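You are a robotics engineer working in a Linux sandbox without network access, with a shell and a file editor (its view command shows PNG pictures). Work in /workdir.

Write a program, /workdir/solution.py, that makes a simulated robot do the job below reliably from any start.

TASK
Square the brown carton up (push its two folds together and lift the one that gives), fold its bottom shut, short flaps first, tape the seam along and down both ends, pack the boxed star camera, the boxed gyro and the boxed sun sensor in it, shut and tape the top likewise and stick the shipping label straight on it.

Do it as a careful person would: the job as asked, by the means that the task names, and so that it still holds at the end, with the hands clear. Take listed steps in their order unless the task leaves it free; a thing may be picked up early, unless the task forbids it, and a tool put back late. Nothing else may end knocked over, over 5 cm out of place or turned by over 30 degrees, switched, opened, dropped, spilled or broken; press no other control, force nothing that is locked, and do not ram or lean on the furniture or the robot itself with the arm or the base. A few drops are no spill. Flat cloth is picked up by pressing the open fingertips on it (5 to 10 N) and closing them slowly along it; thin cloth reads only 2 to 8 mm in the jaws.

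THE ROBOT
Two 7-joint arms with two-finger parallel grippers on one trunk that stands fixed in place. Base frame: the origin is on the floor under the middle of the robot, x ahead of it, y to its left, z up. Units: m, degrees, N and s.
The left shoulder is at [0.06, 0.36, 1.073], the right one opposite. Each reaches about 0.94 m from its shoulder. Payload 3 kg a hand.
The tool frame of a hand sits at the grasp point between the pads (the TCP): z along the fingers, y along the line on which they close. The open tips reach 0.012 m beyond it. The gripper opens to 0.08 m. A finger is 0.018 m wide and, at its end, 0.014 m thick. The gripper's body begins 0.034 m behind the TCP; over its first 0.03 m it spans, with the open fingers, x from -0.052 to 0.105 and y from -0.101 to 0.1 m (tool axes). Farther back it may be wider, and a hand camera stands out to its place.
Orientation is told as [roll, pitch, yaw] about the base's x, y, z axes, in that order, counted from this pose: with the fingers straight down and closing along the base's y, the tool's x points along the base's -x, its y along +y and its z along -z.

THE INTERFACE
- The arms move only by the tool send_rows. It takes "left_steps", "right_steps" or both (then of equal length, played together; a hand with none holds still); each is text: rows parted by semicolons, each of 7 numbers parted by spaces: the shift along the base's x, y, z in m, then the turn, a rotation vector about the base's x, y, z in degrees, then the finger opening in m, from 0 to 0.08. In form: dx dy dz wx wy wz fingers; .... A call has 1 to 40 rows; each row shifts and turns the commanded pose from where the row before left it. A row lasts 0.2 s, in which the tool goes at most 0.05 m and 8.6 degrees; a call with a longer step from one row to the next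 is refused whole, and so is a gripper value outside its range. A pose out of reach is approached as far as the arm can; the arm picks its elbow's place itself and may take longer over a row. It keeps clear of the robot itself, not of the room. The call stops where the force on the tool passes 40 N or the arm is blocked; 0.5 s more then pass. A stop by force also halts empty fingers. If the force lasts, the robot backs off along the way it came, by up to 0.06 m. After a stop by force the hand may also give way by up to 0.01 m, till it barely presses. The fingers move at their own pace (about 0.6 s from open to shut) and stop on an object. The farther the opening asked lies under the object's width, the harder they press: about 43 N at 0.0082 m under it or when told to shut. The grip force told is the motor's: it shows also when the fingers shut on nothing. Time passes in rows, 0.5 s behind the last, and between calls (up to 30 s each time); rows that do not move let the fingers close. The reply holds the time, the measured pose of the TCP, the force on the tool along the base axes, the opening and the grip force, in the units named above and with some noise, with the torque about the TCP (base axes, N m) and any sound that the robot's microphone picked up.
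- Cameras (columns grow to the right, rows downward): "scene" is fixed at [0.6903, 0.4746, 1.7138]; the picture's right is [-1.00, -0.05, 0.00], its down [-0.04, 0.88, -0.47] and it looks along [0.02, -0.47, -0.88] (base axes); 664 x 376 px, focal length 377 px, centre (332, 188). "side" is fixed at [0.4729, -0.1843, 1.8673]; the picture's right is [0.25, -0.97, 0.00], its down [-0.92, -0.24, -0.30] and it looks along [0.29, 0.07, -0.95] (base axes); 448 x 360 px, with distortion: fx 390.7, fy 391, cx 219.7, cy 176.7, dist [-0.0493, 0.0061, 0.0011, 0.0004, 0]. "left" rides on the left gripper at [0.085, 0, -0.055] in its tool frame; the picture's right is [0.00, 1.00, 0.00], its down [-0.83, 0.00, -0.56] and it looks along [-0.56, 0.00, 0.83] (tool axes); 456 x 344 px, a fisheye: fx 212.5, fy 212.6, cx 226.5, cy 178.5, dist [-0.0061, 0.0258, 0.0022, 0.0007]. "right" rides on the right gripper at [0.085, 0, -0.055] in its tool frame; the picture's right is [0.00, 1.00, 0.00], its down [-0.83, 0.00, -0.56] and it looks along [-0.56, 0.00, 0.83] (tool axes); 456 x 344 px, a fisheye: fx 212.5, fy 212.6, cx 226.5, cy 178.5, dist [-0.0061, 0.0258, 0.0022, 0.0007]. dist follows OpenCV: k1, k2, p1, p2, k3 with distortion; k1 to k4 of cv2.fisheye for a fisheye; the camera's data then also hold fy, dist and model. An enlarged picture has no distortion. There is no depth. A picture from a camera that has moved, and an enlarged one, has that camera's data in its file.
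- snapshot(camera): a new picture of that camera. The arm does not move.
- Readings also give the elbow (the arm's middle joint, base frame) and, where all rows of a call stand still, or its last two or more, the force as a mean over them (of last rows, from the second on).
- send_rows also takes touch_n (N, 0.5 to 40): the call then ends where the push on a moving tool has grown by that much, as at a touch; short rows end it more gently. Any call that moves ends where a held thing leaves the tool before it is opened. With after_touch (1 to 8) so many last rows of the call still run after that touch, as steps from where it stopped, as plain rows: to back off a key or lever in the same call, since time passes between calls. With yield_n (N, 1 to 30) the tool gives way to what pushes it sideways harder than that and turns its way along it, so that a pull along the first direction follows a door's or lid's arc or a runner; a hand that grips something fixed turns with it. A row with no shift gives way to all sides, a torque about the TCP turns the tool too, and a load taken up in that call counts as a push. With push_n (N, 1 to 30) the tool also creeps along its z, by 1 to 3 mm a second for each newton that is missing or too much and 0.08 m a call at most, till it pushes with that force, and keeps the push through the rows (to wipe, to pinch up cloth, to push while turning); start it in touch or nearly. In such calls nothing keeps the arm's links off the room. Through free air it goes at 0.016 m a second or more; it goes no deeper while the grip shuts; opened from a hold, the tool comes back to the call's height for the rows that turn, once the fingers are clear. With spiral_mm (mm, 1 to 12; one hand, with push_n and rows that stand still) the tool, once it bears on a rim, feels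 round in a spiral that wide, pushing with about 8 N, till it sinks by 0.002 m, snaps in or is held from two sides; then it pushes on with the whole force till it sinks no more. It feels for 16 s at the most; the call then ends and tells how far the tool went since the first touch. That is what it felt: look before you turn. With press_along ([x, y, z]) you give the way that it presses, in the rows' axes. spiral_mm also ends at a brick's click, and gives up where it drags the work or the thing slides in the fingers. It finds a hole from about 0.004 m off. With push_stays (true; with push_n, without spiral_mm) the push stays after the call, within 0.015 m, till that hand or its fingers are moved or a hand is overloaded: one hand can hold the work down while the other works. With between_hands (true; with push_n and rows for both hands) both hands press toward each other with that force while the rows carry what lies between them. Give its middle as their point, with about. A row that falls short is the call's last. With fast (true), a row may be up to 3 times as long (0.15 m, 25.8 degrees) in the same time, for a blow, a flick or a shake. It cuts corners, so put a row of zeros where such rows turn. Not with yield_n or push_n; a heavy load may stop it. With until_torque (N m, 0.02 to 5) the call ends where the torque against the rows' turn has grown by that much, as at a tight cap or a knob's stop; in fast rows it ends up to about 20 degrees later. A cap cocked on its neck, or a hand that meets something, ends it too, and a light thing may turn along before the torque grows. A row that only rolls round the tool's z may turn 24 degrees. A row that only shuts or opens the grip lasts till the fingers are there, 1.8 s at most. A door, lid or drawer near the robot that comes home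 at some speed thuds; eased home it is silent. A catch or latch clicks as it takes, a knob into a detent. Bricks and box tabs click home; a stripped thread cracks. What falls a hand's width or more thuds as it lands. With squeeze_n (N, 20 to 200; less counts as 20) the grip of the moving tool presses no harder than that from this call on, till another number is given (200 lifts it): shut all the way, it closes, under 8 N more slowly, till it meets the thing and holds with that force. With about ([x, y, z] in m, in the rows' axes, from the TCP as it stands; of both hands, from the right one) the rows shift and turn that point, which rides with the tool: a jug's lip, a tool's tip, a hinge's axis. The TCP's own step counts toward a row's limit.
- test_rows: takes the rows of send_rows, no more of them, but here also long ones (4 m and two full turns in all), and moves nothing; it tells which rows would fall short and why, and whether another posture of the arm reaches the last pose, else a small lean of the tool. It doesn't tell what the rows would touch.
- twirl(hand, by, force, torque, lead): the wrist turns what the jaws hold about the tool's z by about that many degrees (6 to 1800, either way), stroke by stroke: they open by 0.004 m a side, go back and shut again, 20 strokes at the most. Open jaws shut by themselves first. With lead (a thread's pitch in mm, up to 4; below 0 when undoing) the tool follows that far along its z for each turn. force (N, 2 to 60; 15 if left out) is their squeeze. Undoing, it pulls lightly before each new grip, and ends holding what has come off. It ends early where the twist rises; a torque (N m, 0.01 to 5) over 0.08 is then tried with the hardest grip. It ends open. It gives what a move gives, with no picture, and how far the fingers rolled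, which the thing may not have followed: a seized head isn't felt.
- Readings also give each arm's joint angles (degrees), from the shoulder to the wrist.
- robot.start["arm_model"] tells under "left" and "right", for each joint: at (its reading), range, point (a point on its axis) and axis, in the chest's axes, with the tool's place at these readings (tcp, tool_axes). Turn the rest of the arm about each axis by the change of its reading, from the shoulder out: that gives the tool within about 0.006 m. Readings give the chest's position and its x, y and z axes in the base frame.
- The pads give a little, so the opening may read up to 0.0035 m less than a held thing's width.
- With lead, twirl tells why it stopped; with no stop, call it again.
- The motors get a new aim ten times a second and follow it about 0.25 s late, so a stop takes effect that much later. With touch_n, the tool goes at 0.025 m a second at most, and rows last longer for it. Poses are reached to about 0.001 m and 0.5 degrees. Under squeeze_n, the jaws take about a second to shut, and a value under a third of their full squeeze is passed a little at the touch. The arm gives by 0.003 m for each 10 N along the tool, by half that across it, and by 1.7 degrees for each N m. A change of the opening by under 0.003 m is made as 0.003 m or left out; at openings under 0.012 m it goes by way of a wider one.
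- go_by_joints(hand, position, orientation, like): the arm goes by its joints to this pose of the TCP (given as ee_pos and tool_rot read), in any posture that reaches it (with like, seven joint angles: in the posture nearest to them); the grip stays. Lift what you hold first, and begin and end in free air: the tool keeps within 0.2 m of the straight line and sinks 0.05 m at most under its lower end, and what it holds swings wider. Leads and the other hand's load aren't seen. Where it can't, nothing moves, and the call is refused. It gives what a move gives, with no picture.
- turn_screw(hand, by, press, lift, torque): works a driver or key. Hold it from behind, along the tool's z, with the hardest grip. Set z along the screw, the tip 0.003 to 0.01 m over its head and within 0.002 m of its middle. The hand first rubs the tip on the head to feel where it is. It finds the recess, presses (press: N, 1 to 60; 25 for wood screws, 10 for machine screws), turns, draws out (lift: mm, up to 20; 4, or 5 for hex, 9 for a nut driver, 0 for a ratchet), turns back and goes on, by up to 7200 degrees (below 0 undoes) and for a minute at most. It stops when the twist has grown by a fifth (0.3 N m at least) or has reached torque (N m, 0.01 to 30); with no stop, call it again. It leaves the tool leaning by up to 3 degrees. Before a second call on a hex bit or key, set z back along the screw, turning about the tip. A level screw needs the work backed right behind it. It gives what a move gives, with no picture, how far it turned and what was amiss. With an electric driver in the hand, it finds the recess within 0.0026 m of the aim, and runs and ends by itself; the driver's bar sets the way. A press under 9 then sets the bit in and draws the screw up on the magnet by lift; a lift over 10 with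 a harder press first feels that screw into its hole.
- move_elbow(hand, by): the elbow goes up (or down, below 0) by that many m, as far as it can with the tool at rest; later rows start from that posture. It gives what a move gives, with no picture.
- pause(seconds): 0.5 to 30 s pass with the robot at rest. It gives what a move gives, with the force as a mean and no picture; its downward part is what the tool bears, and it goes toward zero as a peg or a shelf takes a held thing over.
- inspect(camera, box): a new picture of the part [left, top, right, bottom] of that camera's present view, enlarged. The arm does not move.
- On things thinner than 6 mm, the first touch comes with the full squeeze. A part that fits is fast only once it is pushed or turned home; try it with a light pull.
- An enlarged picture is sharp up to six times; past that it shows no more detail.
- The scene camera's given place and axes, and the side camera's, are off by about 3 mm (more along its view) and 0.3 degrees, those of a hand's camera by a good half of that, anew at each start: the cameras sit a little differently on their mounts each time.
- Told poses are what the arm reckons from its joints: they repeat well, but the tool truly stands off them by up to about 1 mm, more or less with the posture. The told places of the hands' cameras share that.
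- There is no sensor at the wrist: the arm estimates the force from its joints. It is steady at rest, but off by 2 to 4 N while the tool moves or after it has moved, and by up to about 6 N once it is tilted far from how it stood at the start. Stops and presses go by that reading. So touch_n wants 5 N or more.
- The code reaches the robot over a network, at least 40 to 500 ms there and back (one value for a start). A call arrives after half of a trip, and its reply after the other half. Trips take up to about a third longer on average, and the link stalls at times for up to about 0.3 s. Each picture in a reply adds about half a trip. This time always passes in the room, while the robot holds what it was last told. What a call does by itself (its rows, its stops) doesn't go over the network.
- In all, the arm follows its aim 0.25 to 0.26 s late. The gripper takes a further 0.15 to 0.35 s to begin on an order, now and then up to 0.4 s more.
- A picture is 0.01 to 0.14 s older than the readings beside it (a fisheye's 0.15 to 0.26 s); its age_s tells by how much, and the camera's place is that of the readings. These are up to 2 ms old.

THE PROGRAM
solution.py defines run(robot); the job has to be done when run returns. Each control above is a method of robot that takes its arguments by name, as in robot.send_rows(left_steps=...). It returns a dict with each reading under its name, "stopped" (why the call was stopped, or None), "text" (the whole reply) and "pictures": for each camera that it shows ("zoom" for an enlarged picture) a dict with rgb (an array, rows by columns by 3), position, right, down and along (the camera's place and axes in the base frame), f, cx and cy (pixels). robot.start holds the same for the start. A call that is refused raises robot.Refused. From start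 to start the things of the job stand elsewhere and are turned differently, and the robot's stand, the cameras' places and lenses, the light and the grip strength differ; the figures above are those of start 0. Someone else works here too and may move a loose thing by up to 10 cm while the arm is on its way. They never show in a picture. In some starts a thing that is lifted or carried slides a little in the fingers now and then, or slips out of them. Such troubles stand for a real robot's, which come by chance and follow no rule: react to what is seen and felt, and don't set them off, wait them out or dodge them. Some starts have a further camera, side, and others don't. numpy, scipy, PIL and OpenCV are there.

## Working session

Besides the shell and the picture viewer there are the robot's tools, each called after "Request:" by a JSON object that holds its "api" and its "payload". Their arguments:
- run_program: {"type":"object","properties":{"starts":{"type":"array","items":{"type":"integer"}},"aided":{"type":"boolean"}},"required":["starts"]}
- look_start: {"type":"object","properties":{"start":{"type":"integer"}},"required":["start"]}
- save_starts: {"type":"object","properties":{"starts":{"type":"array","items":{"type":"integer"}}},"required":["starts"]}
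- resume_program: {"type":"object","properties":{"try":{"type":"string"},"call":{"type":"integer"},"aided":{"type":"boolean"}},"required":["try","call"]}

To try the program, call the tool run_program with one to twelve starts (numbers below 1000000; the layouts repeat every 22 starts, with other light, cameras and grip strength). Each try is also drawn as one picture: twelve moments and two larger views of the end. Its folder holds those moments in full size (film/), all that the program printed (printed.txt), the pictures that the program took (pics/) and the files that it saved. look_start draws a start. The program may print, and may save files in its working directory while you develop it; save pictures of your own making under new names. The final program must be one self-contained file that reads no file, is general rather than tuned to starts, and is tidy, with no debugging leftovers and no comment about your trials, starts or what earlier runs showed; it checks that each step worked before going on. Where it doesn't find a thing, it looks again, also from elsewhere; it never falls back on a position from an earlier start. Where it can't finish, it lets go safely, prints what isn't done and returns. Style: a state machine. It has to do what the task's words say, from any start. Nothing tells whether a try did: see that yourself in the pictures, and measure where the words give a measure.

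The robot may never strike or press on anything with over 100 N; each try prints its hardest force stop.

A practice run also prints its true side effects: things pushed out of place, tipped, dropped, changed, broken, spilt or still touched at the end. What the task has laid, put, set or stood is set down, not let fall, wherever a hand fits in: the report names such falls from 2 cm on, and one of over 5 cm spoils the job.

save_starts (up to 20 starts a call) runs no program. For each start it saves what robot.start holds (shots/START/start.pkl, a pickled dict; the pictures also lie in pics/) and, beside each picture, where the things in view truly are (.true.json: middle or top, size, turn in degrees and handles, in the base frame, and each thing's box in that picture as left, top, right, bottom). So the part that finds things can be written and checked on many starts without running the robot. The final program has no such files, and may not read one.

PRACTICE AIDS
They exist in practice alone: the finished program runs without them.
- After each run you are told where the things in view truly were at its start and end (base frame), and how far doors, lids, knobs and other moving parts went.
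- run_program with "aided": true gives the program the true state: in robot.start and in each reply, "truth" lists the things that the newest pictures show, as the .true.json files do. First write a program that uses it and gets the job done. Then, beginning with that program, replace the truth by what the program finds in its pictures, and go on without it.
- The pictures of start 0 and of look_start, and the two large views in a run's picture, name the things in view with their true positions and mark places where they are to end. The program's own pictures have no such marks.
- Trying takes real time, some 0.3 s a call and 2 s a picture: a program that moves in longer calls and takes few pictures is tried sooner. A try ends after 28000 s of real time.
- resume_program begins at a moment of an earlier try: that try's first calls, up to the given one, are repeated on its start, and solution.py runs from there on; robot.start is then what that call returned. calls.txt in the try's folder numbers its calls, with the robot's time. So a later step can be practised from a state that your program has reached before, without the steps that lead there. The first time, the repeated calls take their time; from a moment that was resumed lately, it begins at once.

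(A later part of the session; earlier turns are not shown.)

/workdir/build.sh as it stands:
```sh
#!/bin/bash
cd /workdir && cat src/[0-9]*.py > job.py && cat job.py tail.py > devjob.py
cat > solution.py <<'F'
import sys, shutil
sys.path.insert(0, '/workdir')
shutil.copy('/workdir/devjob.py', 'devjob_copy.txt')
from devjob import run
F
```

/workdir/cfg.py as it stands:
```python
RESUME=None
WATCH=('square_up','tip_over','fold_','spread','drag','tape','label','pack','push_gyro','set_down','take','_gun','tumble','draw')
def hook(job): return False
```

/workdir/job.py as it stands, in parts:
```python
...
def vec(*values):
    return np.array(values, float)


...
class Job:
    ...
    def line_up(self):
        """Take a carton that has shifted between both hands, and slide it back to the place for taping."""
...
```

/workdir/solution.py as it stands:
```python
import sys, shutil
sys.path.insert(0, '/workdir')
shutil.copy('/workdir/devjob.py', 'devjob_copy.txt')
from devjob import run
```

```bash
cd /workdir && cat tail.py && cat exp4.py && cat exp3.py && ls runs/078_start453 | head -80 && cat runs/078_start453/log.txt | cut -c1-200 | head -120
```

```text
# ================================================================ development tail (not in the final program)
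import sys, os, pickle, time, traceback
np.set_printoptions(precision=4, suppress=True, linewidth=220, legacy='1.25')
exec(open('/workdir/cfg.py').read())
SHOW = []
class Tap:
    def __init__(s, robot): s._r = robot; s.start = robot.start; s.Refused = robot.Refused; s.n = 0; s.t = robot.start.get('t', 0); s.truth = {}; s.note(robot.start)
    def note(s, r):
        if r.get('truth'): s.truth = {t['name']: t for t in r['truth']}
    def __getattr__(s, name):
        fn = getattr(s._r, name)
        def call(**k):
            fr = sys._getframe(1)
            while fr.f_back and not isinstance(fr.f_locals.get('self'), Job): fr = fr.f_back
            try: r = fn(**k)
            except Exception as e:
                print(f'  REFUSED {name}: {str(e)[:300]}'); raise
            s.n += 1; s.t = r.get('t', s.t); s.note(r)
            line = f'  [{s.n} {s.t:.0f}s] {fr.f_code.co_name}:{fr.f_lineno} {name[:4]}'
            if 'left_ee_pos' in r:
                for h in HANDS:
                    if h + '_steps' in k or k.get('hand') == h:
                        line += f" | {h[0].upper()} {np.array(r[h+'_ee_pos'])} F{np.round(r[h+'_force']).astype(int)} g{r[h+'_grip_width']}/{r[h+'_gripper_force']:.0f} q{np.round(r[h+'_joint angles']).astype(int)}"
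                ex = [l for l in r['text'].split('\n') if l and not l.startswith(('t:', 'left_', 'right_', 'chest', 'left joints allow', 'right joints allow', 'stops so far'))]
                if ex: line += '\n      TEXT ' + ' / '.join(ex)[:400]
                if any(w in fr.f_code.co_name for w in WATCH): line += '\n      ' + s.brief()
                if fr.f_code.co_name == 'tape' and 'top' in fr.f_locals:
                    P = Pose(vec(*r['right_ee_pos']), Rotation.from_euler('xyz', r['right_tool_rot'], degrees=True).as_matrix() @ FINGERS_DOWN, 0)
                    line += ' roller ' + str(((P.p + P.R @ GUN_ROLLER - fr.f_locals['top']) @ fr.f_locals['M']).round(4))
            else: line += ' ' + str(k.get('camera'))
            print(' '.join(line.split(' ')).replace('   ', ' ').replace('  ', ' '), flush=True)
            return r
        return call
    def brief(s, keys=None):
        out = []
        for n, t in s.truth.items():
            if keys and not any(k in n for k in keys): continue
            if 'now' in t:
                if 'back wall' in n or 'right wall' in n: continue
                w = n.split()[2:]; out.append(f"{w[0][0]}{w[1][0]}={t['now']}" if n.startswith('brown') else f"{n}={t['now']}")
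            elif keys or n == 'brown carton' or any(k in n for k in SHOW): out.append(f"{n.replace('boxed ', '')} {t.get('centre', t.get('top'))} y{t.get('yaw')} t{t.get('tilt')}")
        return 'truth: ' + ' '.join(out)
_find, _fit = find, fit
def fit(*a, **k):
    f = _fit(*a, **k); FITS.append(f); return f
FITS = []
def find(name, *a, **k):
    del FITS[:]; x = _find(name, *a, **k)
    key = {'tape gun': ('gun',), 'label feeder': ('label',), 'leaflet': ('leaflet',)}.get(name, (name,) if name in BOXES else ('brown',))
    print(f'    find {name}: {x} fits', [(round(f.match, 2), round(f.seen, 2)) + (() if x is not None else (f.x.round(3).tolist(),)) for f in FITS], TAP.brief(key)); return x
_ffb, _ffg = find_fallen_box, find_fallen_gun
def told(name, x):
    best = sorted(FITS, key=lambda f: -f.match * f.seen)[:4]
    print(f'    find_fallen {name}: {x} fits', [(round(f.match, 2), round(f.seen, 2), f.x.round(3).tolist()) for f in best], TAP.brief(('gun',) if 'gun' in name else (name,))); return x
def find_fallen_box(name, *a):
    del FITS[:]; return told(name, _ffb(name, *a))
def find_fallen_gun(*a):
    del FITS[:]; return told('tape gun', _ffg(*a))
_slip = Job.gun_slip
def slip(self):
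    x = None
    try: x = _slip(self)
    finally: print('    slip', self.grasp.name, x, TAP.brief((self.grasp.name,)))
    return x
Job.gun_slip = slip
_ls = Job.label_slip
def label_slip(self):
    del FITS[:]; x = _ls(self); print('    slip label', x, FITS, TAP.brief(('shipping',))); return x
Job.label_slip = label_slip
_shares = taped_shares
def taped_shares(*a):
    s = _shares(*a); print('    shares', np.round(s, 2)); return s
def run(robot):
    global TAP
    so = sys.stdout; sys.stdout = open('log.txt', 'w'); w0 = time.time(); summary = []
    try:
        TAP = Tap(robot)
        if 'arm_model' not in robot.start or robot.start.get('t', 0) > 1:
            n, job = min((pickle.load(open('/workdir/runs/' + r, 'rb')) for r in RESUME), key=lambda nj: abs(nj[1].body.readings['t'] - robot.start['t'])); job.body.robot = TAP; TAP.n = n
            for k, v in Job(type('R', (), {'start': pickle.load(open('/workdir/shots/0/start.pkl', 'rb'))})).__dict__.items(): job.__dict__.setdefault(k, v)
            for k in BOXES:
                if k in job.places and len(job.places[k]) == 5: job.places[k] = np.r_[job.places[k], 0, 0]
        else: job = Job(TAP)
        while job.state != 'done':
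            job.body.robot = None; pickle.dump((TAP.n, job), open(f'state_{TAP.n}.pkl', 'wb')); job.body.robot = TAP
            state = job.state; print(f'STATE {state} call {TAP.n} t={TAP.t:.0f} wall={time.time()-w0:.0f}', flush=True)
            SHOW[:] = sorted(job.fallen) or (["gun"] if state == "tape" else ['shipping'] if 'label' in state else job.to_do[:1] if state == 'pack' else ['gyro'] if 'gyro' in state else [])
            if hook(job): break
            job.step()
        if job.form == 'labelled': print('LABEL', job.carton, TAP.brief(('shipping', 'inside')))
        so.write(f'last state {state} t={TAP.t:.0f}\n')
    except Exception:
        traceback.print_exc(file=sys.stdout); so.write(traceback.format_exc()[-500:])
    finally:
        sys.stdout.close(); sys.stdout = so
        so.write(''.join(l for l in open('log.txt') if not l.startswith((' ', 'STATE', 'Trace')))[:500])
def perch(job,name,along,across,turn,height):
    body=job.body; g=job.places['tape gun']; origin,M=placed(g)
    x=box_place(*(origin+M@(along,across,0))[:2],g[2]+turn,FLAT,TABLE+height)
    here=job.places[name]
    grips=[k for k in moving_grips(name,here) if k.hand=='right' and k.overhang==0 and abs(k.lean)<=20 and not k.roll and k.turn%180==0]
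    grip=job.take_box(name,grips)
    for t in (0,180):
        x[2]+=t; pose=grip.pose(name,x)
        if body.arms['right'].posture(shifted(pose,UP*0.05)) is not None and job.way_strain('right',[pose],[])<6: break
    job.travel({'right':shifted(pose,UP*0.05)}); body.move(solo('right',shifted(pose,UP*0.004)),speed=0.05)
    body.let_go('right',0.08); body.move(solo('right',shifted(body.aim['right'],UP*0.08)))
    job.grasp=None; job.fallen.add(name); job.interrupted='pack'; job.state='recover'; job.visits.clear(); print('DROPPED',name,TAP.brief((name,)))
def hook(job):
    if job.state=='pack' and not job.fallen:
        if not CASES: return True
        try: perch(job,job.to_do[0],*CASES.pop(0))
        except Trouble as t: print('perch failed',t); job.interrupted='pack'; job.state='recover'
DONE=set()
def untumble(job,name,to):
    x=job.places[name].copy(); x[3]=to
    inv={a:b for b,a in tumbling_grips(name,x).items()}
    grip=job.take_box(name,list(inv)+[g._replace(turn=180) for g in inv])
    print('UNTUMBLE',name,to,grip)
    if grip is None: return False
    job.put_box_down(inv[grip._replace(turn=0)],to,job.needed_room()); return True
def hook(job):
    if job.state=='pack' and job.to_do[0] not in DONE:
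        name=job.to_do[0]; DONE.add(name); SHOW[:]=[name]
        try:
            for to in STANCES[name]:
                if not untumble(job,name,to):
                    job.move_box_aside(name,job.needed_room()); untumble(job,name,to)
        except Trouble as e: print('EXP trouble',e)
        job.fallen.add(name); job.interrupted='pack'; job.state='recover'; print('LEFT',name,TAP.brief((name,)))
    return job.state=='fold_short_flaps'
calls.txt
devjob_copy.txt
film
film.png
log.txt
pics
printed.txt
solution.py
state_0.pkl
state_108.pkl
state_124.pkl
state_129.pkl
state_16.pkl
state_170.pkl
state_176.pkl
state_184.pkl
state_199.pkl
state_218.pkl
state_233.pkl
state_250.pkl
state_264.pkl
state_281.pkl
state_294.pkl
state_3.pkl
state_30.pkl
state_310.pkl
state_321.pkl
state_326.pkl
state_338.pkl
state_341.pkl
state_41.pkl
state_45.pkl
state_52.pkl
state_55.pkl
state_63.pkl
state_73.pkl
state_81.pkl
state_95.pkl
STATE survey call 0 t=0 wall=0
 [1 2s] look_from:1475 send | L [0.6696 0.27 1.0993] F[0 0 2] g0.08/0 q[ 2 11 7 100 -1 69 9] | R [ 0.6698 -0.2202 1.0999] F[ 2 0 -2] g0.08/0 q[12 12 1 98 0 70 13]
 [2 2s] look_from:1478 snap left
 [3 2s] look_from:1478 snap right
    find tape gun: [ 0.7815 -0.2728 12.75    0.    ] fits [(0.87, 0.83), (0.87, 0.83)] truth: 
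    find label feeder: [  0.831   0.411 -18.25 ] fits [(0.81, 0.76)] truth: 
    find gyro: [  0.8649   0.2659 135.       0.       0.74     0.       0.    ] fits [(0.92, 0.84)] truth: 
    find sun sensor: [ 0.6166  0.3108 26.25    0.      0.74    0.      0.    ] fits [(0.93, 0.93)] truth: 
    find star camera: [  0.643   -0.4772 151.875    0.       0.74     0.       0.    ] fits [(0.97, 0.9)] truth: 
    find flat: [0.6685 0.1348 9.75   2.    ] fits [(0.98, 0.97)] truth: 
    find leaflet: [ 1.0833  0.0738 -6.875 ] fits [(0.4, 0.38), (0.6, 0.35), (0.05, 0.38), (0.63, 0.55), (0.6, 0.35), (0.15, 0.09)] truth: 
STATE make_room call 3 t=2 wall=8
 [4 9s] travel:1471 send | R [ 0.5502 -0.42 1.1002] F[ 1 0 -1] g0.08/0 q[ 2 -11 -9 126 -2 64 -6]
 [5 14s] travel:1471 send | L [0.8571 0.2551 0.8647] F[0 0 2] g0.08/0 q[ 1 57 15 65 -37 52 -106]
 [6 14s] take_box:1674 snap left
    find gyro: [  0.8693   0.2659 132.1875   0.       0.74     0.       0.    ] fits [(0.91, 0.85)] truth: 
 [7 16s] take:1560 send | L [0.8534 0.2621 0.8224] F[0 0 0] g0.08/0 q[ -4 57 16 76 -39 32 -103]
 truth: 
 [8 20s] take:1561 send | L [0.8606 0.2542 0.774 ] F[-1 -1 2] g0.08/0 q[ 2 68 13 59 -38 46 -107]
 truth: 
 [9 22s] take:1563 send | L [0.8607 0.2542 0.7742] F[-1 0 2] g0.075/41 q[ 2 68 13 59 -38 46 -107]
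 truth: 
 [10 22s] take:1564 snap left
 [11 24s] lift:1580 send | L [0.86 0.2548 0.7987] F[ 0 -1 -1] g0.075/41 q[ 2 65 14 61 -38 47 -107]
 [12 28s] travel:1471 send | L [0.6493 0.4587 0.819 ] F[ 0 0 -2] g0.075/41 q[ -17 29 5 123 -50 17 -101]
 [13 30s] set_down:1585 send | L [0.6507 0.4595 0.814 ] F[ 0 0 -2] g0.075/41 q[-16 30 4 123 -52 16 -99]
 truth: 
 [14 32s] set_down:1586 send | L [0.6505 0.4589 0.7741] F[-1 0 0] g0.075/41 q[-13 36 0 120 -56 13 -94]
 TEXT stopped in row 1 (left hand): the force on the tool changed by as much as was asked; the commanded pose now lies on the row's line, as far along as the tool got
 truth: 
 [15 35s] set_down:1589 send | L [0.6505 0.4589 0.7741] F[-1 0 -1] g0.08/0 q[-13 36 0 120 -56 13 -94]
 truth: 
 [16 36s] put_on_table:1598 send | L [0.6499 0.4586 0.8642] F[ 0 -2 -1] g0.08/0 q[ -20 23 9 125 -45 20 -106]
STATE make_room call 16 t=36 wall=47
 [17 40s] travel:1471 send | R [ 0.7686 -0.297 0.9289] F[ 0 -1 -1] g0.05/0 q[ 7 37 -2 86 2 57 -9]
 [18 40s] reach_for_gun:1604 snap right
    find tape gun: [ 0.7821 -0.2745 12.      0.    ] fits [(0.98, 0.86)] truth: 
 [19 40s] take_gun:1609 snap right
    find tape gun: [ 0.7816 -0.2742 12.1875  0.    ] fits [(0.98, 0.86)] truth: 
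 [20 43s] take:1560 send | R [ 0.7496 -0.299 0.8141] F[2 0 0] g0.05/0 q[ 7 44 -2 92 2 44 -8]
 truth: 
 [21 46s] take:1561 send | R [ 0.7495 -0.2988 0.7694] F[ 2 0 -1] g0.05/0 q[ 6 49 -2 90 2 40 -8]
 truth: 
 [22 48s] take:1563 send | R [ 0.7492 -0.2987 0.7694] F[ 1 0 -1] g0.0218/41 q[ 7 49 -2 90 2 40 -8]
 truth: 
 [23 48s] take:1564 snap right
 [24 50s] lift:1580 send | R [ 0.749 -0.2984 0.793 ] F[ 0 -1 -6] g0.0218/41 q[ 7 47 -2 91 2 43 -8]
 [25 53s] travel:1471 send | R [ 0.7631 -0.3491 0.8136] F[ 2 -1 -5] g0.0218/41 q[ 5 46 -4 89 4 45 -2]
 [26 53s] gun_slip:1626 snap right
    slip tape gun [0. 0. 0.] truth: 
 [27 55s] set_down:1585 send | R [ 0.7636 -0.349 0.809 ] F[ 1 -2 -5] g0.0218/41 q[ 5 47 -4 88 4 45 -2]
 truth: 
 [28 58s] set_down:1586 send | R [ 0.7636 -0.3495 0.7696] F[ 1 -1 -3] g0.0218/41 q[ 4 51 -4 87 5 42 -2]
 TEXT stopped in row 1 (right hand): the force on the tool changed by as much as was asked; the commanded pose now lies on the row's line, as far along as the tool got
 truth: 
 [29 61s] set_down:1589 send | R [ 0.7633 -0.3508 0.7695] F[ 1 -2 0] g0.0499/0 q[ 4 51 -4 87 5 42 -2]
 truth: 
 [30 63s] put_on_table:1598 send | R [ 0.763 -0.3506 0.8592] F[ 2 -1 -1] g0.0499/0 q[ 5 42 -4 89 4 50 -1]
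STATE make_room call 30 t=63 wall=83
STATE square_up call 30 t=63 wall=83
 [31 67s] travel:1471 send | L [0.6474 0.2552 0.8984] F[1 1 0] g0.04/0 q[ 5 26 11 108 -29 59 -47] | R [ 0.7151 -0.1368 0.8996] F[ 1 -2 -2] g0.0398/0 q[ 19 40 6 86 -28 64 -61]
 [32 67s] square_up:1811 snap left
 [33 67s] square_up:1811 snap right
    find flat: [0.6711 0.1348 9.75   2.    ] fits [(0.98, 0.42)] truth: 
 [34 71s] square_up:1816 send | L [0.6494 0.2546 0.77 ] F[ 0 -1 0] g0.04/0 q[ 7 41 8 105 -34 49 -40] | R [ 0.7158 -0.1361 0.7717] F[-1 0 0] g0.0398/0 q[ 20 52 4 84 -32 53 -56]
 truth: 
 [35 73s] square_up:1817 send | L [0.6502 0.2469 0.7576] F[-2 5 3] g0.04/0 q[ 8 43 8 104 -35 49 -40] | R [ 0.715 -0.1285 0.7599] F[ 2 -4 0] g0.0398/0 q[ 20 54 4 82 -32 53 -55]
 truth: 
 [36 78s] square_up:1818 send | L [0.6598 0.1448 0.7533] F[ 1 -1 -1] g0.04/0 q[ -8 48 27 106 -21 29 -62] | R [ 0.6598 -0.2516 0.7587] F[0 0 0] g0.0398/0 q[ 5 41 6 109 -26 34 -58]
 truth: 
 [37 80s] square_up:1819 send | L [0.6611 0.1403 0.7535] F[ 0 15 2] g0.04/0 q[ -7 48 26 106 -21 30 -61] | R [ 0.6609 -0.2471 0.7578] F[ 0 -17 1] g0.0398/0 q[ 6 41 6 108 -26 35 -57]
 truth: 
 [38 88s] square_up:1822 send | L [0.6599 0.1338 0.9002] F[ 1 0 -2] g0.04/0 q[-38 44 57 114 -4 33 -79] | R [ 0.6602 -0.0714 0.9118] F[ 0 -4 -2] g0.0398/0 q[ 16 33 14 96 -18 57 -52]
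 truth: 
 [39 91s] square_up:1822 send | L [0.6593 0.1272 0.9217] F[-1 1 -2] g0.0401/1 q[-40 44 60 114 -2 34 -79] | R [ 0.6604 -0.0538 0.9125] F[ 1 -3 0] g0.0398/0 q[ 14 33 16 96 -14 54 -54]
 truth: 
 [40 95s] square_up:1823 send | L [0.6596 0.1618 0.7715] F[ 0 -1 0] g0.04/0 q[-30 54 44 111 -10 24 -81] | R [ 0.66 -0.1462 0.9088] F[0 0 0] g0.0398/0 q[ 16 31 9 99 -26 61 -51]
 truth: 
 [41 98s] square_up:1824 send | L [0.6598 0.1867 0.8115] F[ 2 -2 0] g0.04/0 q[-35 50 47 114 -8 28 -82] | R [ 0.6601 -0.171 0.9482] F[ 1 0 -1] g0.0398/0 q[ 15 26 9 101 -25 64 -54]
 truth: 
STATE check_squared call 41 t=98 wall=125
 [42 101s] look_from:1475 send | L [0.5736 0.2339 1.1398] F[ 1 -2 1] g0.08/0 q[-56 -19 61 118 27 69 -74] | R [ 0.5742 -0.1928 1.1404] F[ 1 0 -2] g0.0799/0 q[ 6 -7 9 118 9 63 -56]
 [43 104s] look_from:1477 go_b | L [0.5738 0.2339 1.1398] F[ 0 0 -1] g0.08/0 q[ 6 -8 5 119 10 64 -61]
 [44 104s] look_from:1478 snap left
 [45 104s] look_from:1478 snap right
    find lying: [ 0.6611  0.0263  0.375  77.5   ] fits [(0.98, 0.94)] truth: 
STATE tip_over call 45 t=104 wall=134
 [46 109s] travel:1471 send | L [0.6589 0.1766 0.9182] F[ 0 -2 -2] g0.0302/0 q[ 5 20 8 122 97 35 -178] | R [ 0.6617 -0.1566 0.9183] F[ 3 -1 -3] g0.0299/0 q[ 2 22 13 121 96 33 -177]
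 [47 111s] tip_over:1842 send | L [0.6588 0.1555 0.8189] F[ 1 -2 0] g0.0302/0 q[ 6 34 8 116 107 35 -191] | R [ 0.6607 -0.1357 0.819 ] F[ 3 0 -2] g0.0299/0 q[ 4 35 13 114 106 32 -191]
 truth: 
 [48 113s] tip_over:1843 send | L [0.6589 0.1384 0.8195] F[-2 11 0] g0.0302/0 q[ 8 34 9 115 108 33 -191] | R [ 0.6618 -0.1183 0.8197] F[ 3 -11 0] g0.0302/2 q[ 6 36 14 113 109 30 -191]
 truth: 
 [49 119s] tip_over:1847 send | L [0.6624 0.1492 0.8749] F[ 2 12 -1] g0.0302/0 q[ 4 55 0 72 49 100 -75] | R [ 0.6642 -0.1073 0.8752] F[ 2 -16 -2] g0.0299/0 q[ 4 56 6 71 48 96 -71]
 truth: 
 [50 120s] tip_over:1848 send | L [0.6628 0.1494 0.867 ] F[ 1 13 -3] g0.0302/0 q[ 4 56 0 71 49 100 -75] | R [ 0.6637 -0.107 0.8662] F[ 1 -17 -2] g0.0299/0 q[ 4 57 6 70 48 96 -72]
 truth: 
 [51 122s] tip_over:1849 send | L [0.6612 0.1683 0.868 ] F[ 1 0 -2] g0.0302/0 q[ 2 56 0 72 48 101 -76] | R [ 0.6617 -0.1275 0.8675] F[ 1 -2 -1] g0.0299/0 q[ 4 56 4 71 48 98 -74]
 truth: 
 [52 124s] tip_over:1850 send | L [0.6613 0.2088 0.967 ] F[ 2 -2 -3] g0.0302/0 q[ -1 46 0 74 47 108 -73] | R [ 0.6619 -0.1675 0.9664] F[ 3 -2 -1] g0.0299/0 q[ 0 46 4 74 47 105 -70]
 truth: 
STATE check_tipped call 52 t=124 wall=154
 [53 127s] look_from:1475 send | L [0.5745 0.2343 1.14 ] F[1 1 0] g0.08/0 q[ 13 -8 -2 119 8 64 -60] | R [ 0.5751 -0.1926 1.1398] F[ 1 1 -1] g0.08/0 q[ 14 -6 2 117 9 64 -56]
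 [54 127s] look_from:1478 snap left
 [55 127s] look_from:1478 snap right
    find bottom: [ 0.664   0.023   0.     -2.      2.8125  5.0625  3.25    0.625 ] fits [(0.98, 0.84)] truth: 
STATE fold_short_flaps call 55 t=127 wall=159
 [56 132s] travel:1471 send | L [0.6634 0.2292 1.016 ] F[ 0 -2 -1] g0.08/0 q[ 9 14 -4 110 37 58 -15] | R [ 0.6639 -0.1841 1.0156] F[ 2 -1 -2] g0.08/0 q[ 10 15 -1 109 37 56 -12]
 [57 135s] fold_short_flaps:1868 send | L [0.6642 0.1547 0.936 ] F[-2 6 0] g0.0794/0 q[ 16 23 -3 111 43 47 -17] | R [ 0.6648 -0.1079 0.9361] F[ 2 -7 -2] g0.0794/0 q[ 17 25 0 108 42 46 -11]
 truth: 
 [58 142s] fold_short_flaps:1869 send | L [0.6633 0.1572 0.8891] F[ 1 -6 0] g0.08/0 q[ 34 29 -16 108 11 45 11] | R [ 0.663 -0.1111 0.8895] F[ 2 4 -1] g0.08/1 q[ 35 31 -14 104 10 46 16]
 truth: 
 [59 145s] fold_short_flaps:1870 send | L [0.6637 0.1425 0.9255] F[ 1 -1 -1] g0.08/0 q[ 15 24 -1 111 43 46 -16] | R [ 0.6632 -0.0963 0.9256] F[ 2 0 -2] g0.08/0 q[ 16 26 3 108 41 44 -11]
 truth: 
 [60 147s] fold_short_flaps:1871 send | L [0.6632 0.2414 1.0261] F[ 0 -2 -1] g0.08/0 q[ 9 13 -6 110 37 60 -16] | R [ 0.6634 -0.196 1.0262] F[ 1 0 -2] g0.08/0 q[ 10 14 -2 109 36 57 -12]
 truth: 
 [61 150s] look_from:1475 send | L [0.578 0.2365 1.1398] F[1 0 0] g0.08/0 q[ 13 -8 -2 119 9 64 -61] | R [ 0.5777 -0.1902 1.1394] F[2 1 0] g0.08/0 q[ 14 -6 2 117 8 63 -56]
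 [62 150s] look_from:1478 snap left
 [63 150s] look_from:1478 snap right
    find bottom: [ 0.664   0.0255  0.     -2.5    90.     90.      3.625  -2.375 ] fits [(0.97, 0.85)] truth: 
STATE turn_for_taping call 63 t=150 wall=181
```

```bash
cd /workdir && cat src/4_body.py
```

```text
# ---------------------------------------------------------------- moving

FULL_SQUEEZE = 200


class Knock(Trouble):
    """An arm has run into something, which is not to be repeated often."""


def trouble_from(stop):
    return Knock(stop) if "limit" in stop or "blocked" in stop else Trouble(stop)


def solo(hand, *poses):
    return [{hand: pose} for pose in poses]


def both_shifted(step, up=0.0, outward=0.0):
    return {hand: shifted(pose, UP * up + LEFT * SIDE[hand] * outward) for hand, pose in step.items()}


class Body:
    """The robot. A step of a move gives a pose for one hand or for both."""

    ROW_TIME = 0.2
    SAFE_HEIGHT = 1.07

    def __init__(self, robot):
        self.robot, self.readings = robot, dict(robot.start)
        self.arms = {hand: Arm(robot.start, hand) for hand in HANDS}
        self.aim = {hand: gripping(self.pose(hand), OPEN) for hand in HANDS}
        self.load = {hand: np.empty((0, 3)) for hand in HANDS}
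        self.white, self.heard, self.squeeze = {}, "", FULL_SQUEEZE

    def pose(self, hand):
        turn = Rotation.from_euler("xyz", self.readings[hand + "_tool_rot"], degrees=True).as_matrix()
        return Pose(vec(*self.readings[hand + "_ee_pos"]), turn @ FINGERS_DOWN, self.readings[hand + "_grip_width"])

    def joints(self, hand):
        return vec(*self.readings[hand + "_joint angles"])

    def force(self, hand):
        return vec(*self.readings[hand + "_force"])

    def blocks(self, hand):
        return hand_blocks(self.pose(hand)) + self.arms[hand].link_blocks(self.joints(hand))

    def wait(self, seconds):
        self.readings.update(self.robot.pause(seconds=seconds))

    def look(self, *hands):
        return [self.picture(hand, self.robot.snapshot(camera=hand)["pictures"][hand]) for hand in hands]

    def picture(self, hand, data):
        picture = Picture(data, hand_blocks(self.pose(hand), camera=False) + self.blocks(OTHER[hand]),
                          self.white.get(hand))
        self.white[hand] = picture.white
        return picture

    def move(self, steps, speed=0.24, spin=42, dwell=0, touch=None, squeeze=FULL_SQUEEZE):
        """Go straight from step to step. With touch, tell whether a push of that many newtons ended the move."""
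        paths = {hand: [self.aim[hand]] for hand in HANDS if any(hand in step for step in steps)}
        for step in steps:
            ends = {hand: step.get(hand, path[-1]) for hand, path in paths.items()}
            n = max(strides(paths[h][-1], ends[h], speed * self.ROW_TIME, spin * self.ROW_TIME) for h in paths)
            for hand, path in paths.items():
                path += divided(path[-1], ends[hand], n)
        for path in paths.values():
            path += path[-1:] * dwell
        for first in range(0, len(path) - 1, 40):
            if self.send({hand: path[first:first + 41] for hand, path in paths.items()}, touch, squeeze):
                return True
        return False

    def persist(self, steps, **how):
        """A move that must not be left half way: after one knock, it goes on slowly from where the hands are."""
        try:
            self.move(steps, **how)
        except Knock:
            distances = [sum(np.linalg.norm(step[hand].p - self.aim[hand].p) for hand in step) for step in steps]
            self.move(steps[np.argmin(distances):], speed=0.03)

    def holds(self, hand):
        return len(self.load[hand]) > 0

    def send(self, paths, touch, squeeze):
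        def row(hand, a, b):
            grip = 0 if self.holds(hand) else b.grip
            return " ".join(f"{v:.5f}" for v in (*(b.p - a.p), *rot_vector(b.R @ a.R.T), grip))

        rows = {hand + "_steps": "; ".join(map(partial(row, hand), path, path[1:])) for hand, path in paths.items()}
        limits = {"touch_n": touch, "squeeze_n": squeeze if squeeze != self.squeeze else None}
        reply = self.robot.send_rows(**rows, **{name: limit for name, limit in limits.items() if limit})
        self.squeeze = squeeze
        self.readings.update(reply)
        self.heard = " ".join(line for line in reply["text"].splitlines() if line.startswith("heard"))
        self.aim.update({hand: path[-1] for hand, path in paths.items()})
        short = any(np.linalg.norm(self.pose(hand).p - self.aim[hand].p) > 0.025 for hand in paths)
        if not reply["stopped"] and not short:
            return False
        self.aim = {hand: gripping(self.pose(hand), self.aim[hand].grip) for hand in HANDS}
        if touch and "as much as was asked" in (reply["stopped"] or ""):
            return True
        raise trouble_from(reply["stopped"] or "a pose is out of reach")

    def set_grip(self, hand, grip):
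        self.move(solo(hand, gripping(self.aim[hand], grip)), dwell=3)

    def let_go(self, hand, opening):
        self.load[hand] = np.empty((0, 3))
        self.set_grip(hand, opening)

    def back_off(self):
        """Free the hands from whatever they touch and raise them. A hand that holds something goes straight up."""
        for hand in HANDS:
            if not self.holds(hand):
                self.set_grip(hand, min(self.pose(hand).grip + 0.015, OPEN))
        self.move([{hand: shifted(aim, UP * 0.025 - aim.R[:, 2] * (0 if self.holds(hand) else 0.02))
                    for hand, aim in self.aim.items()}], speed=0.05)
        self.move([{hand: self.arms[hand].lifted(aim, self.SAFE_HEIGHT) for hand, aim in self.aim.items()}], speed=0.12)

    def go_by_joints(self, hand, pose, like, splits=3):
        """Go to the pose in a posture like this one; in two legs where the tool would dip or the robot finds no way."""
        arm = self.arms[hand]
        postures = np.linspace(self.joints(hand), like, 13)
        heights = [arm.forward(q)[0][2] for q in postures]
        level = min(heights[0], heights[-1])
        if splits < 2 or min(heights) > level - 0.03:
            try:
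                return self.swing_to(hand, pose, like)
            except self.robot.Refused:
                if not splits:
                    raise
        self.go_by_joints(hand, arm.lifted(Pose(*arm.forward(postures[6])[:2], 0), level), postures[6], splits - 1)
        self.go_by_joints(hand, pose, like, splits - 1)

    def swing_to(self, hand, pose, like):
        angles = Rotation.from_matrix(pose.R @ FINGERS_DOWN).as_euler("xyz", degrees=True)
        reply = self.robot.go_by_joints(hand=hand, position=pose.p.tolist(), orientation=angles.tolist(),
                                        like=[float(a) for a in like])
        self.readings.update(reply)
        arrived = not reply["stopped"] and strides(self.pose(hand), pose, 0.004, 2) == 1
        self.aim[hand] = gripping(pose if arrived else self.pose(hand), self.aim[hand].grip)
        if reply["stopped"]:
            raise trouble_from(reply["stopped"])

    def swept(self, hand, poses):
        return np.vstack([hand_points(poses)] + [pose.p + self.load[hand] @ pose.R.T for pose in poses])

    def route(self, hand, goal, obstacles):
        """Three poses that lead to the goal, as low as is clear of the obstacles."""
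        start, arm = self.aim[hand], self.arms[hand]
        needed = min(0.03, clearance(self.swept(hand, [start, goal]), obstacles)) - 0.004
        for height in (0, 0.92, 0.97, 1.02, 1.07, 1.12):
            route = [arm.lifted(start, height), arm.lifted(goal, height), goal]
            if clearance(self.swept(hand, densely([start, *route])), obstacles) >= needed:
                break
        return route

    def low_route(self, hand, goal, obstacles):
        """Poses that carry a thing to the goal, no higher over the table and the obstacles than it has to be."""
        start, arm = self.aim[hand], self.arms[hand]
        way, overreach = densely([start, goal], 0.035, 12), max(map(arm.overreach, (start, goal)))

        def over(pose, up):
            return arm.drawn_in(shifted(pose, UP * up), overreach)

        def is_clear(pose):
            points = self.swept(hand, [pose])
            return points[:, 2].min() > TABLE + 0.035 and clearance(points, obstacles) > 0.025

        ups = [next((up for up in np.arange(0, 0.3, 0.012) if is_clear(over(pose, up))), 0.3) for pose in way]
        return [over(pose, max(up - 0.03 * max(abs(i - j) - 1, 0) for j, up in enumerate(ups)))
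                for i, pose in enumerate(way)] + [goal]

    def travel(self, goals, obstacles, like=None):
        """Bring the hands to their goals through free air, by the joints where rows would end in a poor posture."""
        routes = {}
        for hand, goal in goals.items():
            arm, plan = self.arms[hand], self.low_route if self.holds(hand) else self.route
            route = plan(hand, goal, obstacles)
            best = arm.posture(goal) if like is None else arm.inverse(goal, like, ease=0)
            if best is None:
                raise Trouble("a pose is out of reach")
            reached = arm.follow(self.joints(hand), route)
            if reached is None or like is not None or arm.strain(reached) > arm.strain(best) + 2:
                self.change_posture(hand, goal, best)
                route = plan(hand, goal, obstacles)
            routes[hand] = route
        self.move([{hand: pose for hand, pose in zip(routes, poses) if pose}
                   for poses in itertools.zip_longest(*routes.values())])
        self.aim.update({hand: gripping(self.pose(hand), goal.grip) for hand, goal in goals.items()})

    def change_posture(self, hand, goal, posture):
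        """High above the table, go by the joints to a pose from which rows lead to the goal in this posture."""
        def ways_aloft(pose, q):
            for outward in (0.25, 0.1, -1):
                x, y, z = pose.p
                aloft = vec(min(x, 0.72), SIDE[hand] * max(SIDE[hand] * y, outward), max(z, self.SAFE_HEIGHT))
                way = [arm.lifted(pose, 0.95), arm.drawn_in(pose._replace(p=aloft))]
                reached = arm.follow(q, way)
                if reached is not None:
                    return way, reached
            return [arm.lifted(pose, 1.0)], q

        arm = self.arms[hand]
        self.move(solo(hand, *ways_aloft(self.aim[hand], self.joints(hand))[0]))
        way, like = ways_aloft(goal, posture)
        self.go_by_joints(hand, way[-1], like)

    def keep_posture(self, hand, like=None):
        """Where the arm has drifted from its best posture, or from the one asked for, bring it back in place."""
        arm, pose, q = self.arms[hand], self.aim[hand], self.joints(hand)
        best = arm.posture(pose) if like is None else arm.inverse(pose, like, ease=0)
        if best is None:
            return
        if arm.strain(q) > arm.strain(best) + 1.5 if like is None else np.abs(q - best).max() > 20:
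            self.go_by_joints(hand, pose, best)
```

```bash
cd /workdir && grep -n -E "^STATE|^[a-z]" runs/078_start453/log.txt | cut -c1-160 | tail -50; grep -n -E "^STATE|^[a-z]" runs/078_start451/log.txt | cut -c1-160 | head -70; grep -n -B3 -A3 "limit" runs/078_start451/log.txt | cut -c1-300
```

```text
1:STATE survey call 0 t=0 wall=0
12:STATE make_room call 3 t=2 wall=8
34:STATE make_room call 16 t=36 wall=47
59:STATE make_room call 30 t=63 wall=83
60:STATE square_up call 30 t=63 wall=83
81:STATE check_squared call 41 t=98 wall=125
87:STATE tip_over call 45 t=104 wall=134
101:STATE check_tipped call 52 t=124 wall=154
106:STATE fold_short_flaps call 55 t=127 wall=159
120:STATE turn_for_taping call 63 t=150 wall=181
137:STATE fold_long_flaps call 73 t=174 wall=207
151:STATE tape call 81 t=195 wall=233
177:tape: stopped in row 5 (right hand): the held thing left the tool; the commanded pose is now the measured one
178:STATE recover call 95 t=230 wall=279
197:STATE set_right call 108 t=254 wall=307
224:STATE set_right call 124 t=305 wall=360
231:STATE set_right call 129 t=316 wall=374
232:STATE tape call 129 t=316 wall=374
315:STATE put_gun_back call 170 t=420 wall=544
327:STATE check_tape call 176 t=433 wall=563
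338:STATE tape call 184 t=448 wall=583
365:tape: the tape gun has slid in the fingers
366:STATE recover call 199 t=488 wall=634
396:STATE set_right call 218 t=528 wall=685
397:STATE tape call 218 t=528 wall=685
425:tape: a pose is out of reach
426:STATE recover call 233 t=567 wall=733
454:STATE set_right call 250 t=603 wall=783
455:STATE tape call 250 t=603 wall=783
481:tape: a pose is out of reach
482:STATE recover call 264 t=640 wall=832
510:STATE set_right call 281 t=676 wall=886
511:STATE tape call 281 t=676 wall=886
535:tape: stopped in row 19 (right hand): the held thing left the tool; the commanded pose is now the measured one
536:STATE recover call 294 t=713 wall=934
558:STATE set_right call 310 t=744 wall=969
576:STATE set_right call 321 t=776 wall=1002
583:STATE set_right call 326 t=786 wall=1014
584:STATE tape call 326 t=786 wall=1014
608:tape: a pose is out of reach
609:STATE recover call 338 t=816 wall=1048
614:recover: stopped in row 3 (left hand): the arm was blocked (arm near the other arm); the commanded pose is now the measured one
615:STATE recover call 341 t=823 wall=1058
620:finish: a pose is out of reach
625:finish: a pose is out of reach
630:finish: a pose is out of reach
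1:STATE survey call 0 t=0 wall=0
12:STATE make_room call 3 t=3 wall=9
24:make_room: the fingers missed the gyro
25:STATE recover call 10 t=20 wall=28
38:STATE set_right call 18 t=34 wall=47
39:STATE survey call 18 t=34 wall=47
50:STATE make_room call 21 t=38 wall=55
72:STATE make_room call 34 t=66 wall=85
94:STATE make_room call 47 t=94 wall=119
119:STATE make_room call 61 t=118 wall=150
120:STATE square_up call 61 t=118 wall=150
146:STATE check_squared call 75 t=163 wall=197
151:STATE tip_over call 78 t=167 wall=204
165:STATE check_tipped call 85 t=185 wall=222
170:STATE fold_short_flaps call 88 t=188 wall=228
184:STATE turn_for_taping call 96 t=210 wall=254
201:STATE fold_long_flaps call 106 t=235 wall=281
215:STATE tape call 114 t=255 wall=306
291:STATE put_gun_back call 149 t=339 wall=440
303:STATE check_tape call 155 t=352 wall=460
316:STATE tip_over call 165 t=370 wall=485
330:STATE check_tipped call 172 t=389 wall=506
335:STATE tip_over call 175 t=392 wall=512
349:STATE check_tipped call 182 t=411 wall=533
354:STATE spread_flaps call 185 t=415 wall=540
368:STATE turn_for_packing call 193 t=434 wall=562
385:STATE pack call 203 t=457 wall=588
412:STATE push_gyro_to_wall call 218 t=489 wall=623
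429:STATE pack call 228 t=511 wall=646
460:STATE pack call 246 t=547 wall=685
491:STATE fold_short_flaps call 264 t=584 wall=722
505:STATE turn_for_taping call 272 t=606 wall=744
522:STATE fold_long_flaps call 282 t=628 wall=768
536:STATE tape call 290 t=651 wall=792
613:STATE put_gun_back call 325 t=734 wall=938
625:STATE check_tape call 331 t=748 wall=959
638:STATE take_label call 341 t=766 wall=980
654:STATE lay_label call 351 t=792 wall=1007
675:STATE check_laid call 362 t=819 wall=1057
681:STATE press_label call 365 t=823 wall=1063
702:STATE check_label call 376 t=849 wall=1084
707:STATE finish call 379 t=852 wall=1090
137- [72 152s] square_up:1822 send | L [0.66 0.1271 0.922 ] F[-3 0 -3] g0.0397/0 q[-35 39 54 114 8 34 -86] | R [ 0.6602 -0.0547 0.914 ] F[ 3 -1 5] g0.04/0 q[ 14 33 16 96 -13 53 -55]
138- truth: 
139- [73 154s] square_up:1823 send | L [0.662 0.1429 0.881 ] F[-2 0 -1] g0.0397/0 q[-34 43 51 114 6 31 -88] | R [ 0.6612 -0.0798 0.9105] F[-1 0 3] g0.04/0 q[ 16 33 13 95 -19 58 -52]
140: TEXT stopped in row 5 (left hand): the force on the tool passed its limit at 40 N (the readings are from after the stop); the commanded pose is now the measured one
141- truth: 
142- [74 161s] square_up:1823 send | L [0.6596 0.1612 0.7712] F[-1 -1 0] g0.0397/0 q[-25 51 40 111 1 24 -88] | R [ 0.6597 -0.1464 0.9071] F[-2 2 1] g0.04/0 q[ 17 31 8 99 -26 62 -51]
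143- truth: 
```

```bash
cd /workdir && sed -n 197,240p runs/078_start453/log.txt | cut -c1-220; sed -n 327,345p runs/078_start453/log.txt | cut -c1-220; sed -n 576,590p runs/078_start453/log.txt | cut -c1-220
```

```text
STATE set_right call 108 t=254 wall=307
 [109 260s] travel:1471 send | L [0.5499 0.4206 1.0999] F[ 0 -2 1] g0.0778/0 q[ 7 -11 -14 126 -3 65 -5]
 [110 263s] look_from:1475 send | R [ 0.5266 -0.3322 0.9785] F[ 2 0 -2] g0.08/0 q[ 2 -8 0 144 12 40 -66]
 [111 263s] look_from:1478 snap right
 [112 268s] look_from:1475 send | R [ 0.5624 -0.1877 0.9795] F[ 1 -1 -2] g0.08/0 q[ 7 8 10 122 9 59 42]
 [113 268s] look_from:1478 snap right
    find_fallen tape gun: [ 0.605  -0.2115  6.3527  1.    ] fits [(0.69, 0.62, [0.605, -0.212, 6.353, 1.0]), (0.39, 0.45, [0.603, -0.217, -12.522, 0.0]), (0.36, 0.36, [0.596, -0.218, -7.46, 3.0]), (0.26, 0.29, [0.599, -0
 [114 271s] travel:1471 send | L [0.5503 0.4203 1.0998] F[ 0 -1 1] g0.0778/0 q[ 7 -11 -14 126 -3 65 -5]
 [115 274s] travel:1471 send | R [ 0.4713 -0.2095 0.8233] F[ 2 0 -2] g0.05/0 q[ 9 12 10 149 -6 19 18]
 [116 275s] flip_gun:2353 send | R [ 0.4721 -0.21 0.8031] F[1 0 0] g0.05/0 q[ 10 16 9 148 -8 16 20]
 truth: 
 [117 278s] flip_gun:2354 send | R [ 0.4718 -0.2098 0.7633] F[ 1 -1 -1] g0.05/0 q[ 12 23 6 146 -11 11 22]
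 truth: 
 [118 282s] flip_gun:2355 send | R [ 0.4723 -0.2101 0.7632] F[ 0 0 -1] g0.022/19 q[ 12 23 5 146 -11 10 22]
 truth: 
 [119 287s] flip_gun:2358 send | R [ 0.4721 -0.2096 1.0928] F[ 1 1 -5] g0.0218/23 q[ 8 -20 11 136 4 64 10]
 truth: 
 [120 288s] flip_gun:2359 send | R [ 0.4723 -0.2105 1.0927] F[ 1 1 -5] g0.0218/41 q[ 8 -20 11 136 4 63 10]
 truth: 
 [121 298s] flip_gun:2360 send | R [ 0.797 -0.3933 0.9076] F[2 0 1] g0.0218/41 q[-13 46 8 75 16 62 75]
 truth: 
 [122 300s] flip_gun:2360 send | R [ 0.7976 -0.452 0.7698] F[ 0 -1 -2] g0.0218/41 q[-5 58 -3 74 4 48 81]
 truth: 
 [123 303s] flip_gun:2361 send | R [ 0.7965 -0.452 0.7683] F[ 1 -1 -3] g0.0499/0 q[-5 58 -3 73 3 48 81]
 truth: 
 [124 305s] flip_gun:2362 send | R [ 0.7968 -0.452 0.8475] F[ 2 -1 0] g0.0499/0 q[-4 50 -4 76 3 54 81]
 truth: 
STATE set_right call 124 t=305 wall=360
 [125 306s] travel:1471 send | L [0.5503 0.4203 1.0998] F[ 0 -1 0] g0.0778/0 q[ 7 -11 -14 126 -3 65 -5]
 [126 311s] look_from:1475 send | R [ 0.7086 -0.441 0.9776] F[ 1 0 -2] g0.0799/0 q[-36 25 30 104 -5 50 -65]
 [127 311s] look_from:1478 snap right
 [128 316s] look_from:1475 send | R [ 0.7412 -0.2968 0.9789] F[ 2 -1 -2] g0.0799/0 q[-9 36 16 80 -3 74 38]
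 [129 316s] look_from:1478 snap right
    find_fallen tape gun: [ 0.7842 -0.3174 92.5472  0.    ] fits [(0.92, 0.8, [0.784, -0.317, 92.547, 0.0]), (0.44, 0.65, [0.783, -0.319, 112.516, 1.0]), (0.45, 0.55, [0.785, -0.321, 105.422, 3.0]), (0.37, 0.43, [0.787, 
STATE set_right call 129 t=316 wall=374
STATE tape call 129 t=316 wall=374
 [130 322s] travel:1471 send | R [ 0.8228 -0.3547 0.9296] F[ 0 -1 -1] g0.0499/0 q[-18 53 31 65 -27 69 -81]
 [131 322s] reach_for_gun:1604 snap right
    find tape gun: [ 0.7845 -0.3165 92.1722  0.    ] fits [(0.94, 0.8)] truth: 
 [132 326s] travel:1471 send | L [0.5746 0.0129 1.0509] F[-1 1 1] g0.0778/0 q[ 23 4 10 128 -20 20 30]
 [133 327s] tape:1953 send | L [0.5764 0.0125 0.9741] F[0 0 0] g0.0778/0 q[ 26 12 6 129 -34 11 42]
 truth: roller [-0.0747 -0.2409 0.0075]
 [134 332s] tape:1954 send | L [0.5763 0.0121 0.934 ] F[ 1 -1 10] g0.0509/0 q[ 30 17 0 128 -42 6 49]
 truth: roller [-0.0747 -0.2409 0.0074]
STATE check_tape call 176 t=433 wall=563
 [177 438s] look_from:1475 send | L [0.4794 0.1211 1.0676] F[ 0 1 -1] g0.0796/0 q[-38 -45 62 144 64 50 -53] | R [ 0.7545 -0.1731 1.0326] F[ 2 -2 -1] g0.0799/0 q[ -22 56 57 60 -18 88 -100]
 [178 441s] look_from:1477 go_b | L [0.479 0.121 1.0671] F[ 1 -1 1] g0.0796/0 q[ 17 -21 13 149 17 27 -22]
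 [179 441s] look_from:1478 snap left
 [180 441s] look_from:1478 snap right
 [181 445s] look_from:1475 send | L [0.5653 0.1977 1.1398] F[ 1 -1 0] g0.0796/0 q[ 15 -8 1 120 9 64 -56] | R [ 0.5662 -0.2293 1.1403] F[ 1 0 -1] g0.0799/0 q[-61 -25 64 119 33 72 -77]
 [182 448s] look_from:1477 go_b | R [ 0.5659 -0.2287 1.1401] F[ 0 -1 -2] g0.0799/0 q[ 7 -10 5 121 10 64 -61]
 [183 448s] look_from:1478 snap left
 [184 448s] look_from:1478 snap right
    find bottom: [ 0.6648  0.0143 85.25   -0.2812 90.     90.     90.     90.    ] fits [(0.98, 0.94)] truth: 
    shares [0.   0.95 0.  ]
STATE tape call 184 t=448 wall=583
 [185 454s] travel:1471 send | R [ 0.7834 -0.3498 0.9281] F[ 1 0 -2] g0.0499/0 q[ 4 40 -5 82 3 59 -1]
 [186 454s] reach_for_gun:1604 snap right
    find tape gun: [ 0.7998 -0.3333  0.375   0.    ] fits [(0.98, 0.86)] truth: 
 [187 457s] tape:1950 go_b | R [ 0.7837 -0.3496 0.9283] F[ 1 -2 -3] g0.0499/0 q[-24 45 34 80 -26 63 14]
 truth: roller [-0.371 -0.3304 0.0062]
 [188 460s] travel:1471 send | L [0.5836 0.0208 1.0505] F[-1 0 0] g0.0796/0 q[ 19 5 15 124 -33 29 55]
 [189 461s] tape:1953 send | L [0.5838 0.0207 0.9739] F[-1 -1 1] g0.0796/0 q[ 21 13 12 125 -48 22 69]
STATE set_right call 321 t=776 wall=1002
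 [322 778s] travel:1471 send | L [0.5497 0.4196 1.1004] F[0 0 0] g0.0775/0 q[ -1 -11 -6 126 -1 64 -6]
 [323 781s] look_from:1475 send | R [ 0.7161 -0.347 0.9788] F[1 0 0] g0.0797/0 q[-14 22 15 104 3 50 -61]
 [324 781s] look_from:1478 snap right
 [325 786s] look_from:1475 send | R [ 0.7508 -0.2022 0.9785] F[ 1 0 -2] g0.0797/0 q[ 9 40 3 73 6 76 40]
 [326 786s] look_from:1478 snap right
    find_fallen tape gun: [   0.789    -0.2241 -122.2894    0.    ] fits [(0.88, 0.81, [0.789, -0.224, -122.289, 0.0]), (0.88, 0.81, [0.789, -0.224, -122.033, 0.0]), (0.53, 0.75, [0.793, -0.226, -103.908, 1.0]), (0.53, 0
STATE set_right call 326 t=786 wall=1014
STATE tape call 326 t=786 wall=1014
 [327 792s] travel:1471 send | R [ 0.8151 -0.1846 0.9293] F[ 2 0 -2] g0.0497/0 q[ 40 64 -52 57 47 77 119]
 [328 792s] reach_for_gun:1604 snap right
    find tape gun: [   0.7866   -0.2219 -122.2894    0.    ] fits [(0.95, 0.85)] truth: 
 [329 797s] travel:1471 send | L [0.5838 0.0201 1.0504] F[ 0 -1 1] g0.0775/0 q[ 14 5 21 124 -35 29 56]
 [330 798s] tape:1953 send | L [0.5842 0.0194 0.9742] F[ 0 -3 0] g0.0775/0 q[ 16 13 17 125 -49 22 69]
 truth: roller [-0.3283 -0.0533 0.0084]
```

```bash
cd /workdir && cat > cfg.py <<'E'
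RESUME=['078_start453/state_184.pkl','078_start453/state_108.pkl','078_start453/state_326.pkl','078_start451/state_290.pkl']
WATCH=('square_up','tip_over','fold_','spread','drag','tape','label','pack','push_gyro','set_down','take','_gun','tumble','draw','line_up')
DONE=[]
def hook(job):
    if job.state=='tape' and job.form=='top' and not DONE:
        DONE.append(1)
        good=job.taping_place
        job.taping_place=lambda: good()+vec(0.03,0.025,14)
        job.line_up()
        del job.taping_place
    if job.state=='tape': job.visits.pop(('tape',job.form,len(job.to_do)),None) if job.visits[('tape',job.form,len(job.to_do))]>6 and not DONE and not DONE.append(1) else None
    return job.state in ('tip_over','take_label')
E
./build.sh
```

```text
(no output)
```

Request:
{"api": "resume_program", "payload": {"try": "078_start453", "call": 108, "aided": true}}

```text
start 453: the program ran to its end; ended at 479 s after 92 calls; force stops 0; side effects: none; picture: runs/079_start453/film.png
truly, at the start (base frame, m): brown carton middle [0.669, 0.133, 0.742], turned -80.0 degrees; boxed star camera middle [0.643, -0.473, 0.761], turned -28.0 degrees; brown carton inside top [0.625, 0.126, 0.818], turned -80.0 degrees; boxed gyro middle [0.867, 0.264, 0.76], turned -47.0 degrees; boxed sun sensor middle [0.618, 0.309, 0.756], turned -154.0 degrees; shipping label middle [0.832, 0.411, 0.815], turned -107.0 degrees; brown carton back bottom flap middle [0.607, -0.03, 0.751], turned to 0.0 degrees (shut 90.0, open 0.0); brown carton back wall middle [0.694, -0.015, 0.751], turned to 178.0 degrees (shut 90.0, open 0.0); red tape gun middle [0.781, -0.274, 0.769], turned 12.0 degrees; brown carton back top flap middle [0.782, 0.0, 0.751], turned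 to 0.0 degrees (shut 90.0, open 0.0); brown carton front bottom flap middle [0.582, 0.118, 0.742], turned to 0.0 degrees (shut 90.0, open 0.0); brown carton left bottom flap middle [0.58, 0.154, 0.748], turned to 0.0 degrees (shut 90.0, open 0.0); brown carton left wall middle [0.664, 0.168, 0.748], turned to 2.0 degrees (shut 90.0, open 0.0); brown carton front top flap middle [0.757, 0.148, 0.742], turned to 0.0 degrees (shut 90.0, open 0.0); brown carton left top flap middle [0.747, 0.182, 0.748], turned to 0.0 degrees (shut 90.0, open 0.0)
truly, at the end (base frame, m): brown carton middle [0.625, -0.095, 0.866], turned -17.0 degrees; boxed star camera middle [0.643, -0.473, 0.761], turned -28.0 degrees; brown carton inside top [0.647, -0.022, 0.911], turned -17.0 degrees; boxed gyro middle [0.659, 0.468, 0.76], turned -44.0 degrees; boxed sun sensor middle [0.695, 0.364, 0.756], turned -147.0 degrees; shipping label middle [0.832, 0.411, 0.815], turned -107.0 degrees; brown carton front bottom flap middle [0.636, -0.059, 0.917], turned to 90.2 degrees (shut 90.0, open 0.0); brown carton left bottom flap middle [0.579, -0.003, 0.912], turned to 91.9 degrees (shut 90.0, open 0.0); brown carton back bottom flap middle [0.664, 0.013, 0.917], turned to 90.3 degrees (shut 90.0, open 0.0); brown carton left wall middle [0.543, 0.009, 0.866], turned to 87.4 degrees (shut 90.0, open 0.0); brown carton back wall middle [0.675, 0.05, 0.866], turned to 92.6 degrees (shut 90.0, open 0.0); brown carton right bottom flap middle [0.721, -0.042, 0.912], turned to 91.5 degrees (shut 90.0, open 0.0); brown carton front top flap middle [0.625, -0.095, 0.778], turned to 0.7 degrees (shut 90.0, open 0.0); brown carton left top flap middle [0.543, 0.009, 0.782], turned to 0.0 degrees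 (shut 90.0, open 0.0); brown carton back top flap middle [0.675, 0.049, 0.778], turned to 1.7 degrees (shut 90.0, open 0.0)
truly, parts that move: brown carton back bottom flap turns from 90 (shut) to 0 (open) degrees: 0 at the start, 0 to 90.4 on the way, 90.3 at the end; brown carton back wall turns from 90 (shut) to 0 (open) degrees: 178 at the start, 46 to 178 on the way, 92.6 at the end; brown carton back top flap turns from 90 (shut) to 0 (open) degrees: 0 at the start, -0.3 to 1.7 on the way, 1.7 at the end; brown carton front bottom flap turns from 90 (shut) to 0 (open) degrees: 0 at the start, -2 to 90.3 on the way, 90.2 at the end; brown carton left bottom flap turns from 90 (shut) to 0 (open) degrees: 0 at the start, 0 to 156.6 on the way, 91.9 at the end; brown carton left wall turns from 90 (shut) to 0 (open) degrees: 2 at the start, 2 to 134 on the way, 87.4 at the end; brown carton front top flap turns from 90 (shut) to 0 (open) degrees: 0 at the start, 0 to 1.5 on the way, 0.7 at the end; brown carton left top flap turns from 90 (shut) to 0 (open) degrees: 0 at the start, 0 to 0 on the way, 0 at the end
last state tip_over t=478
```

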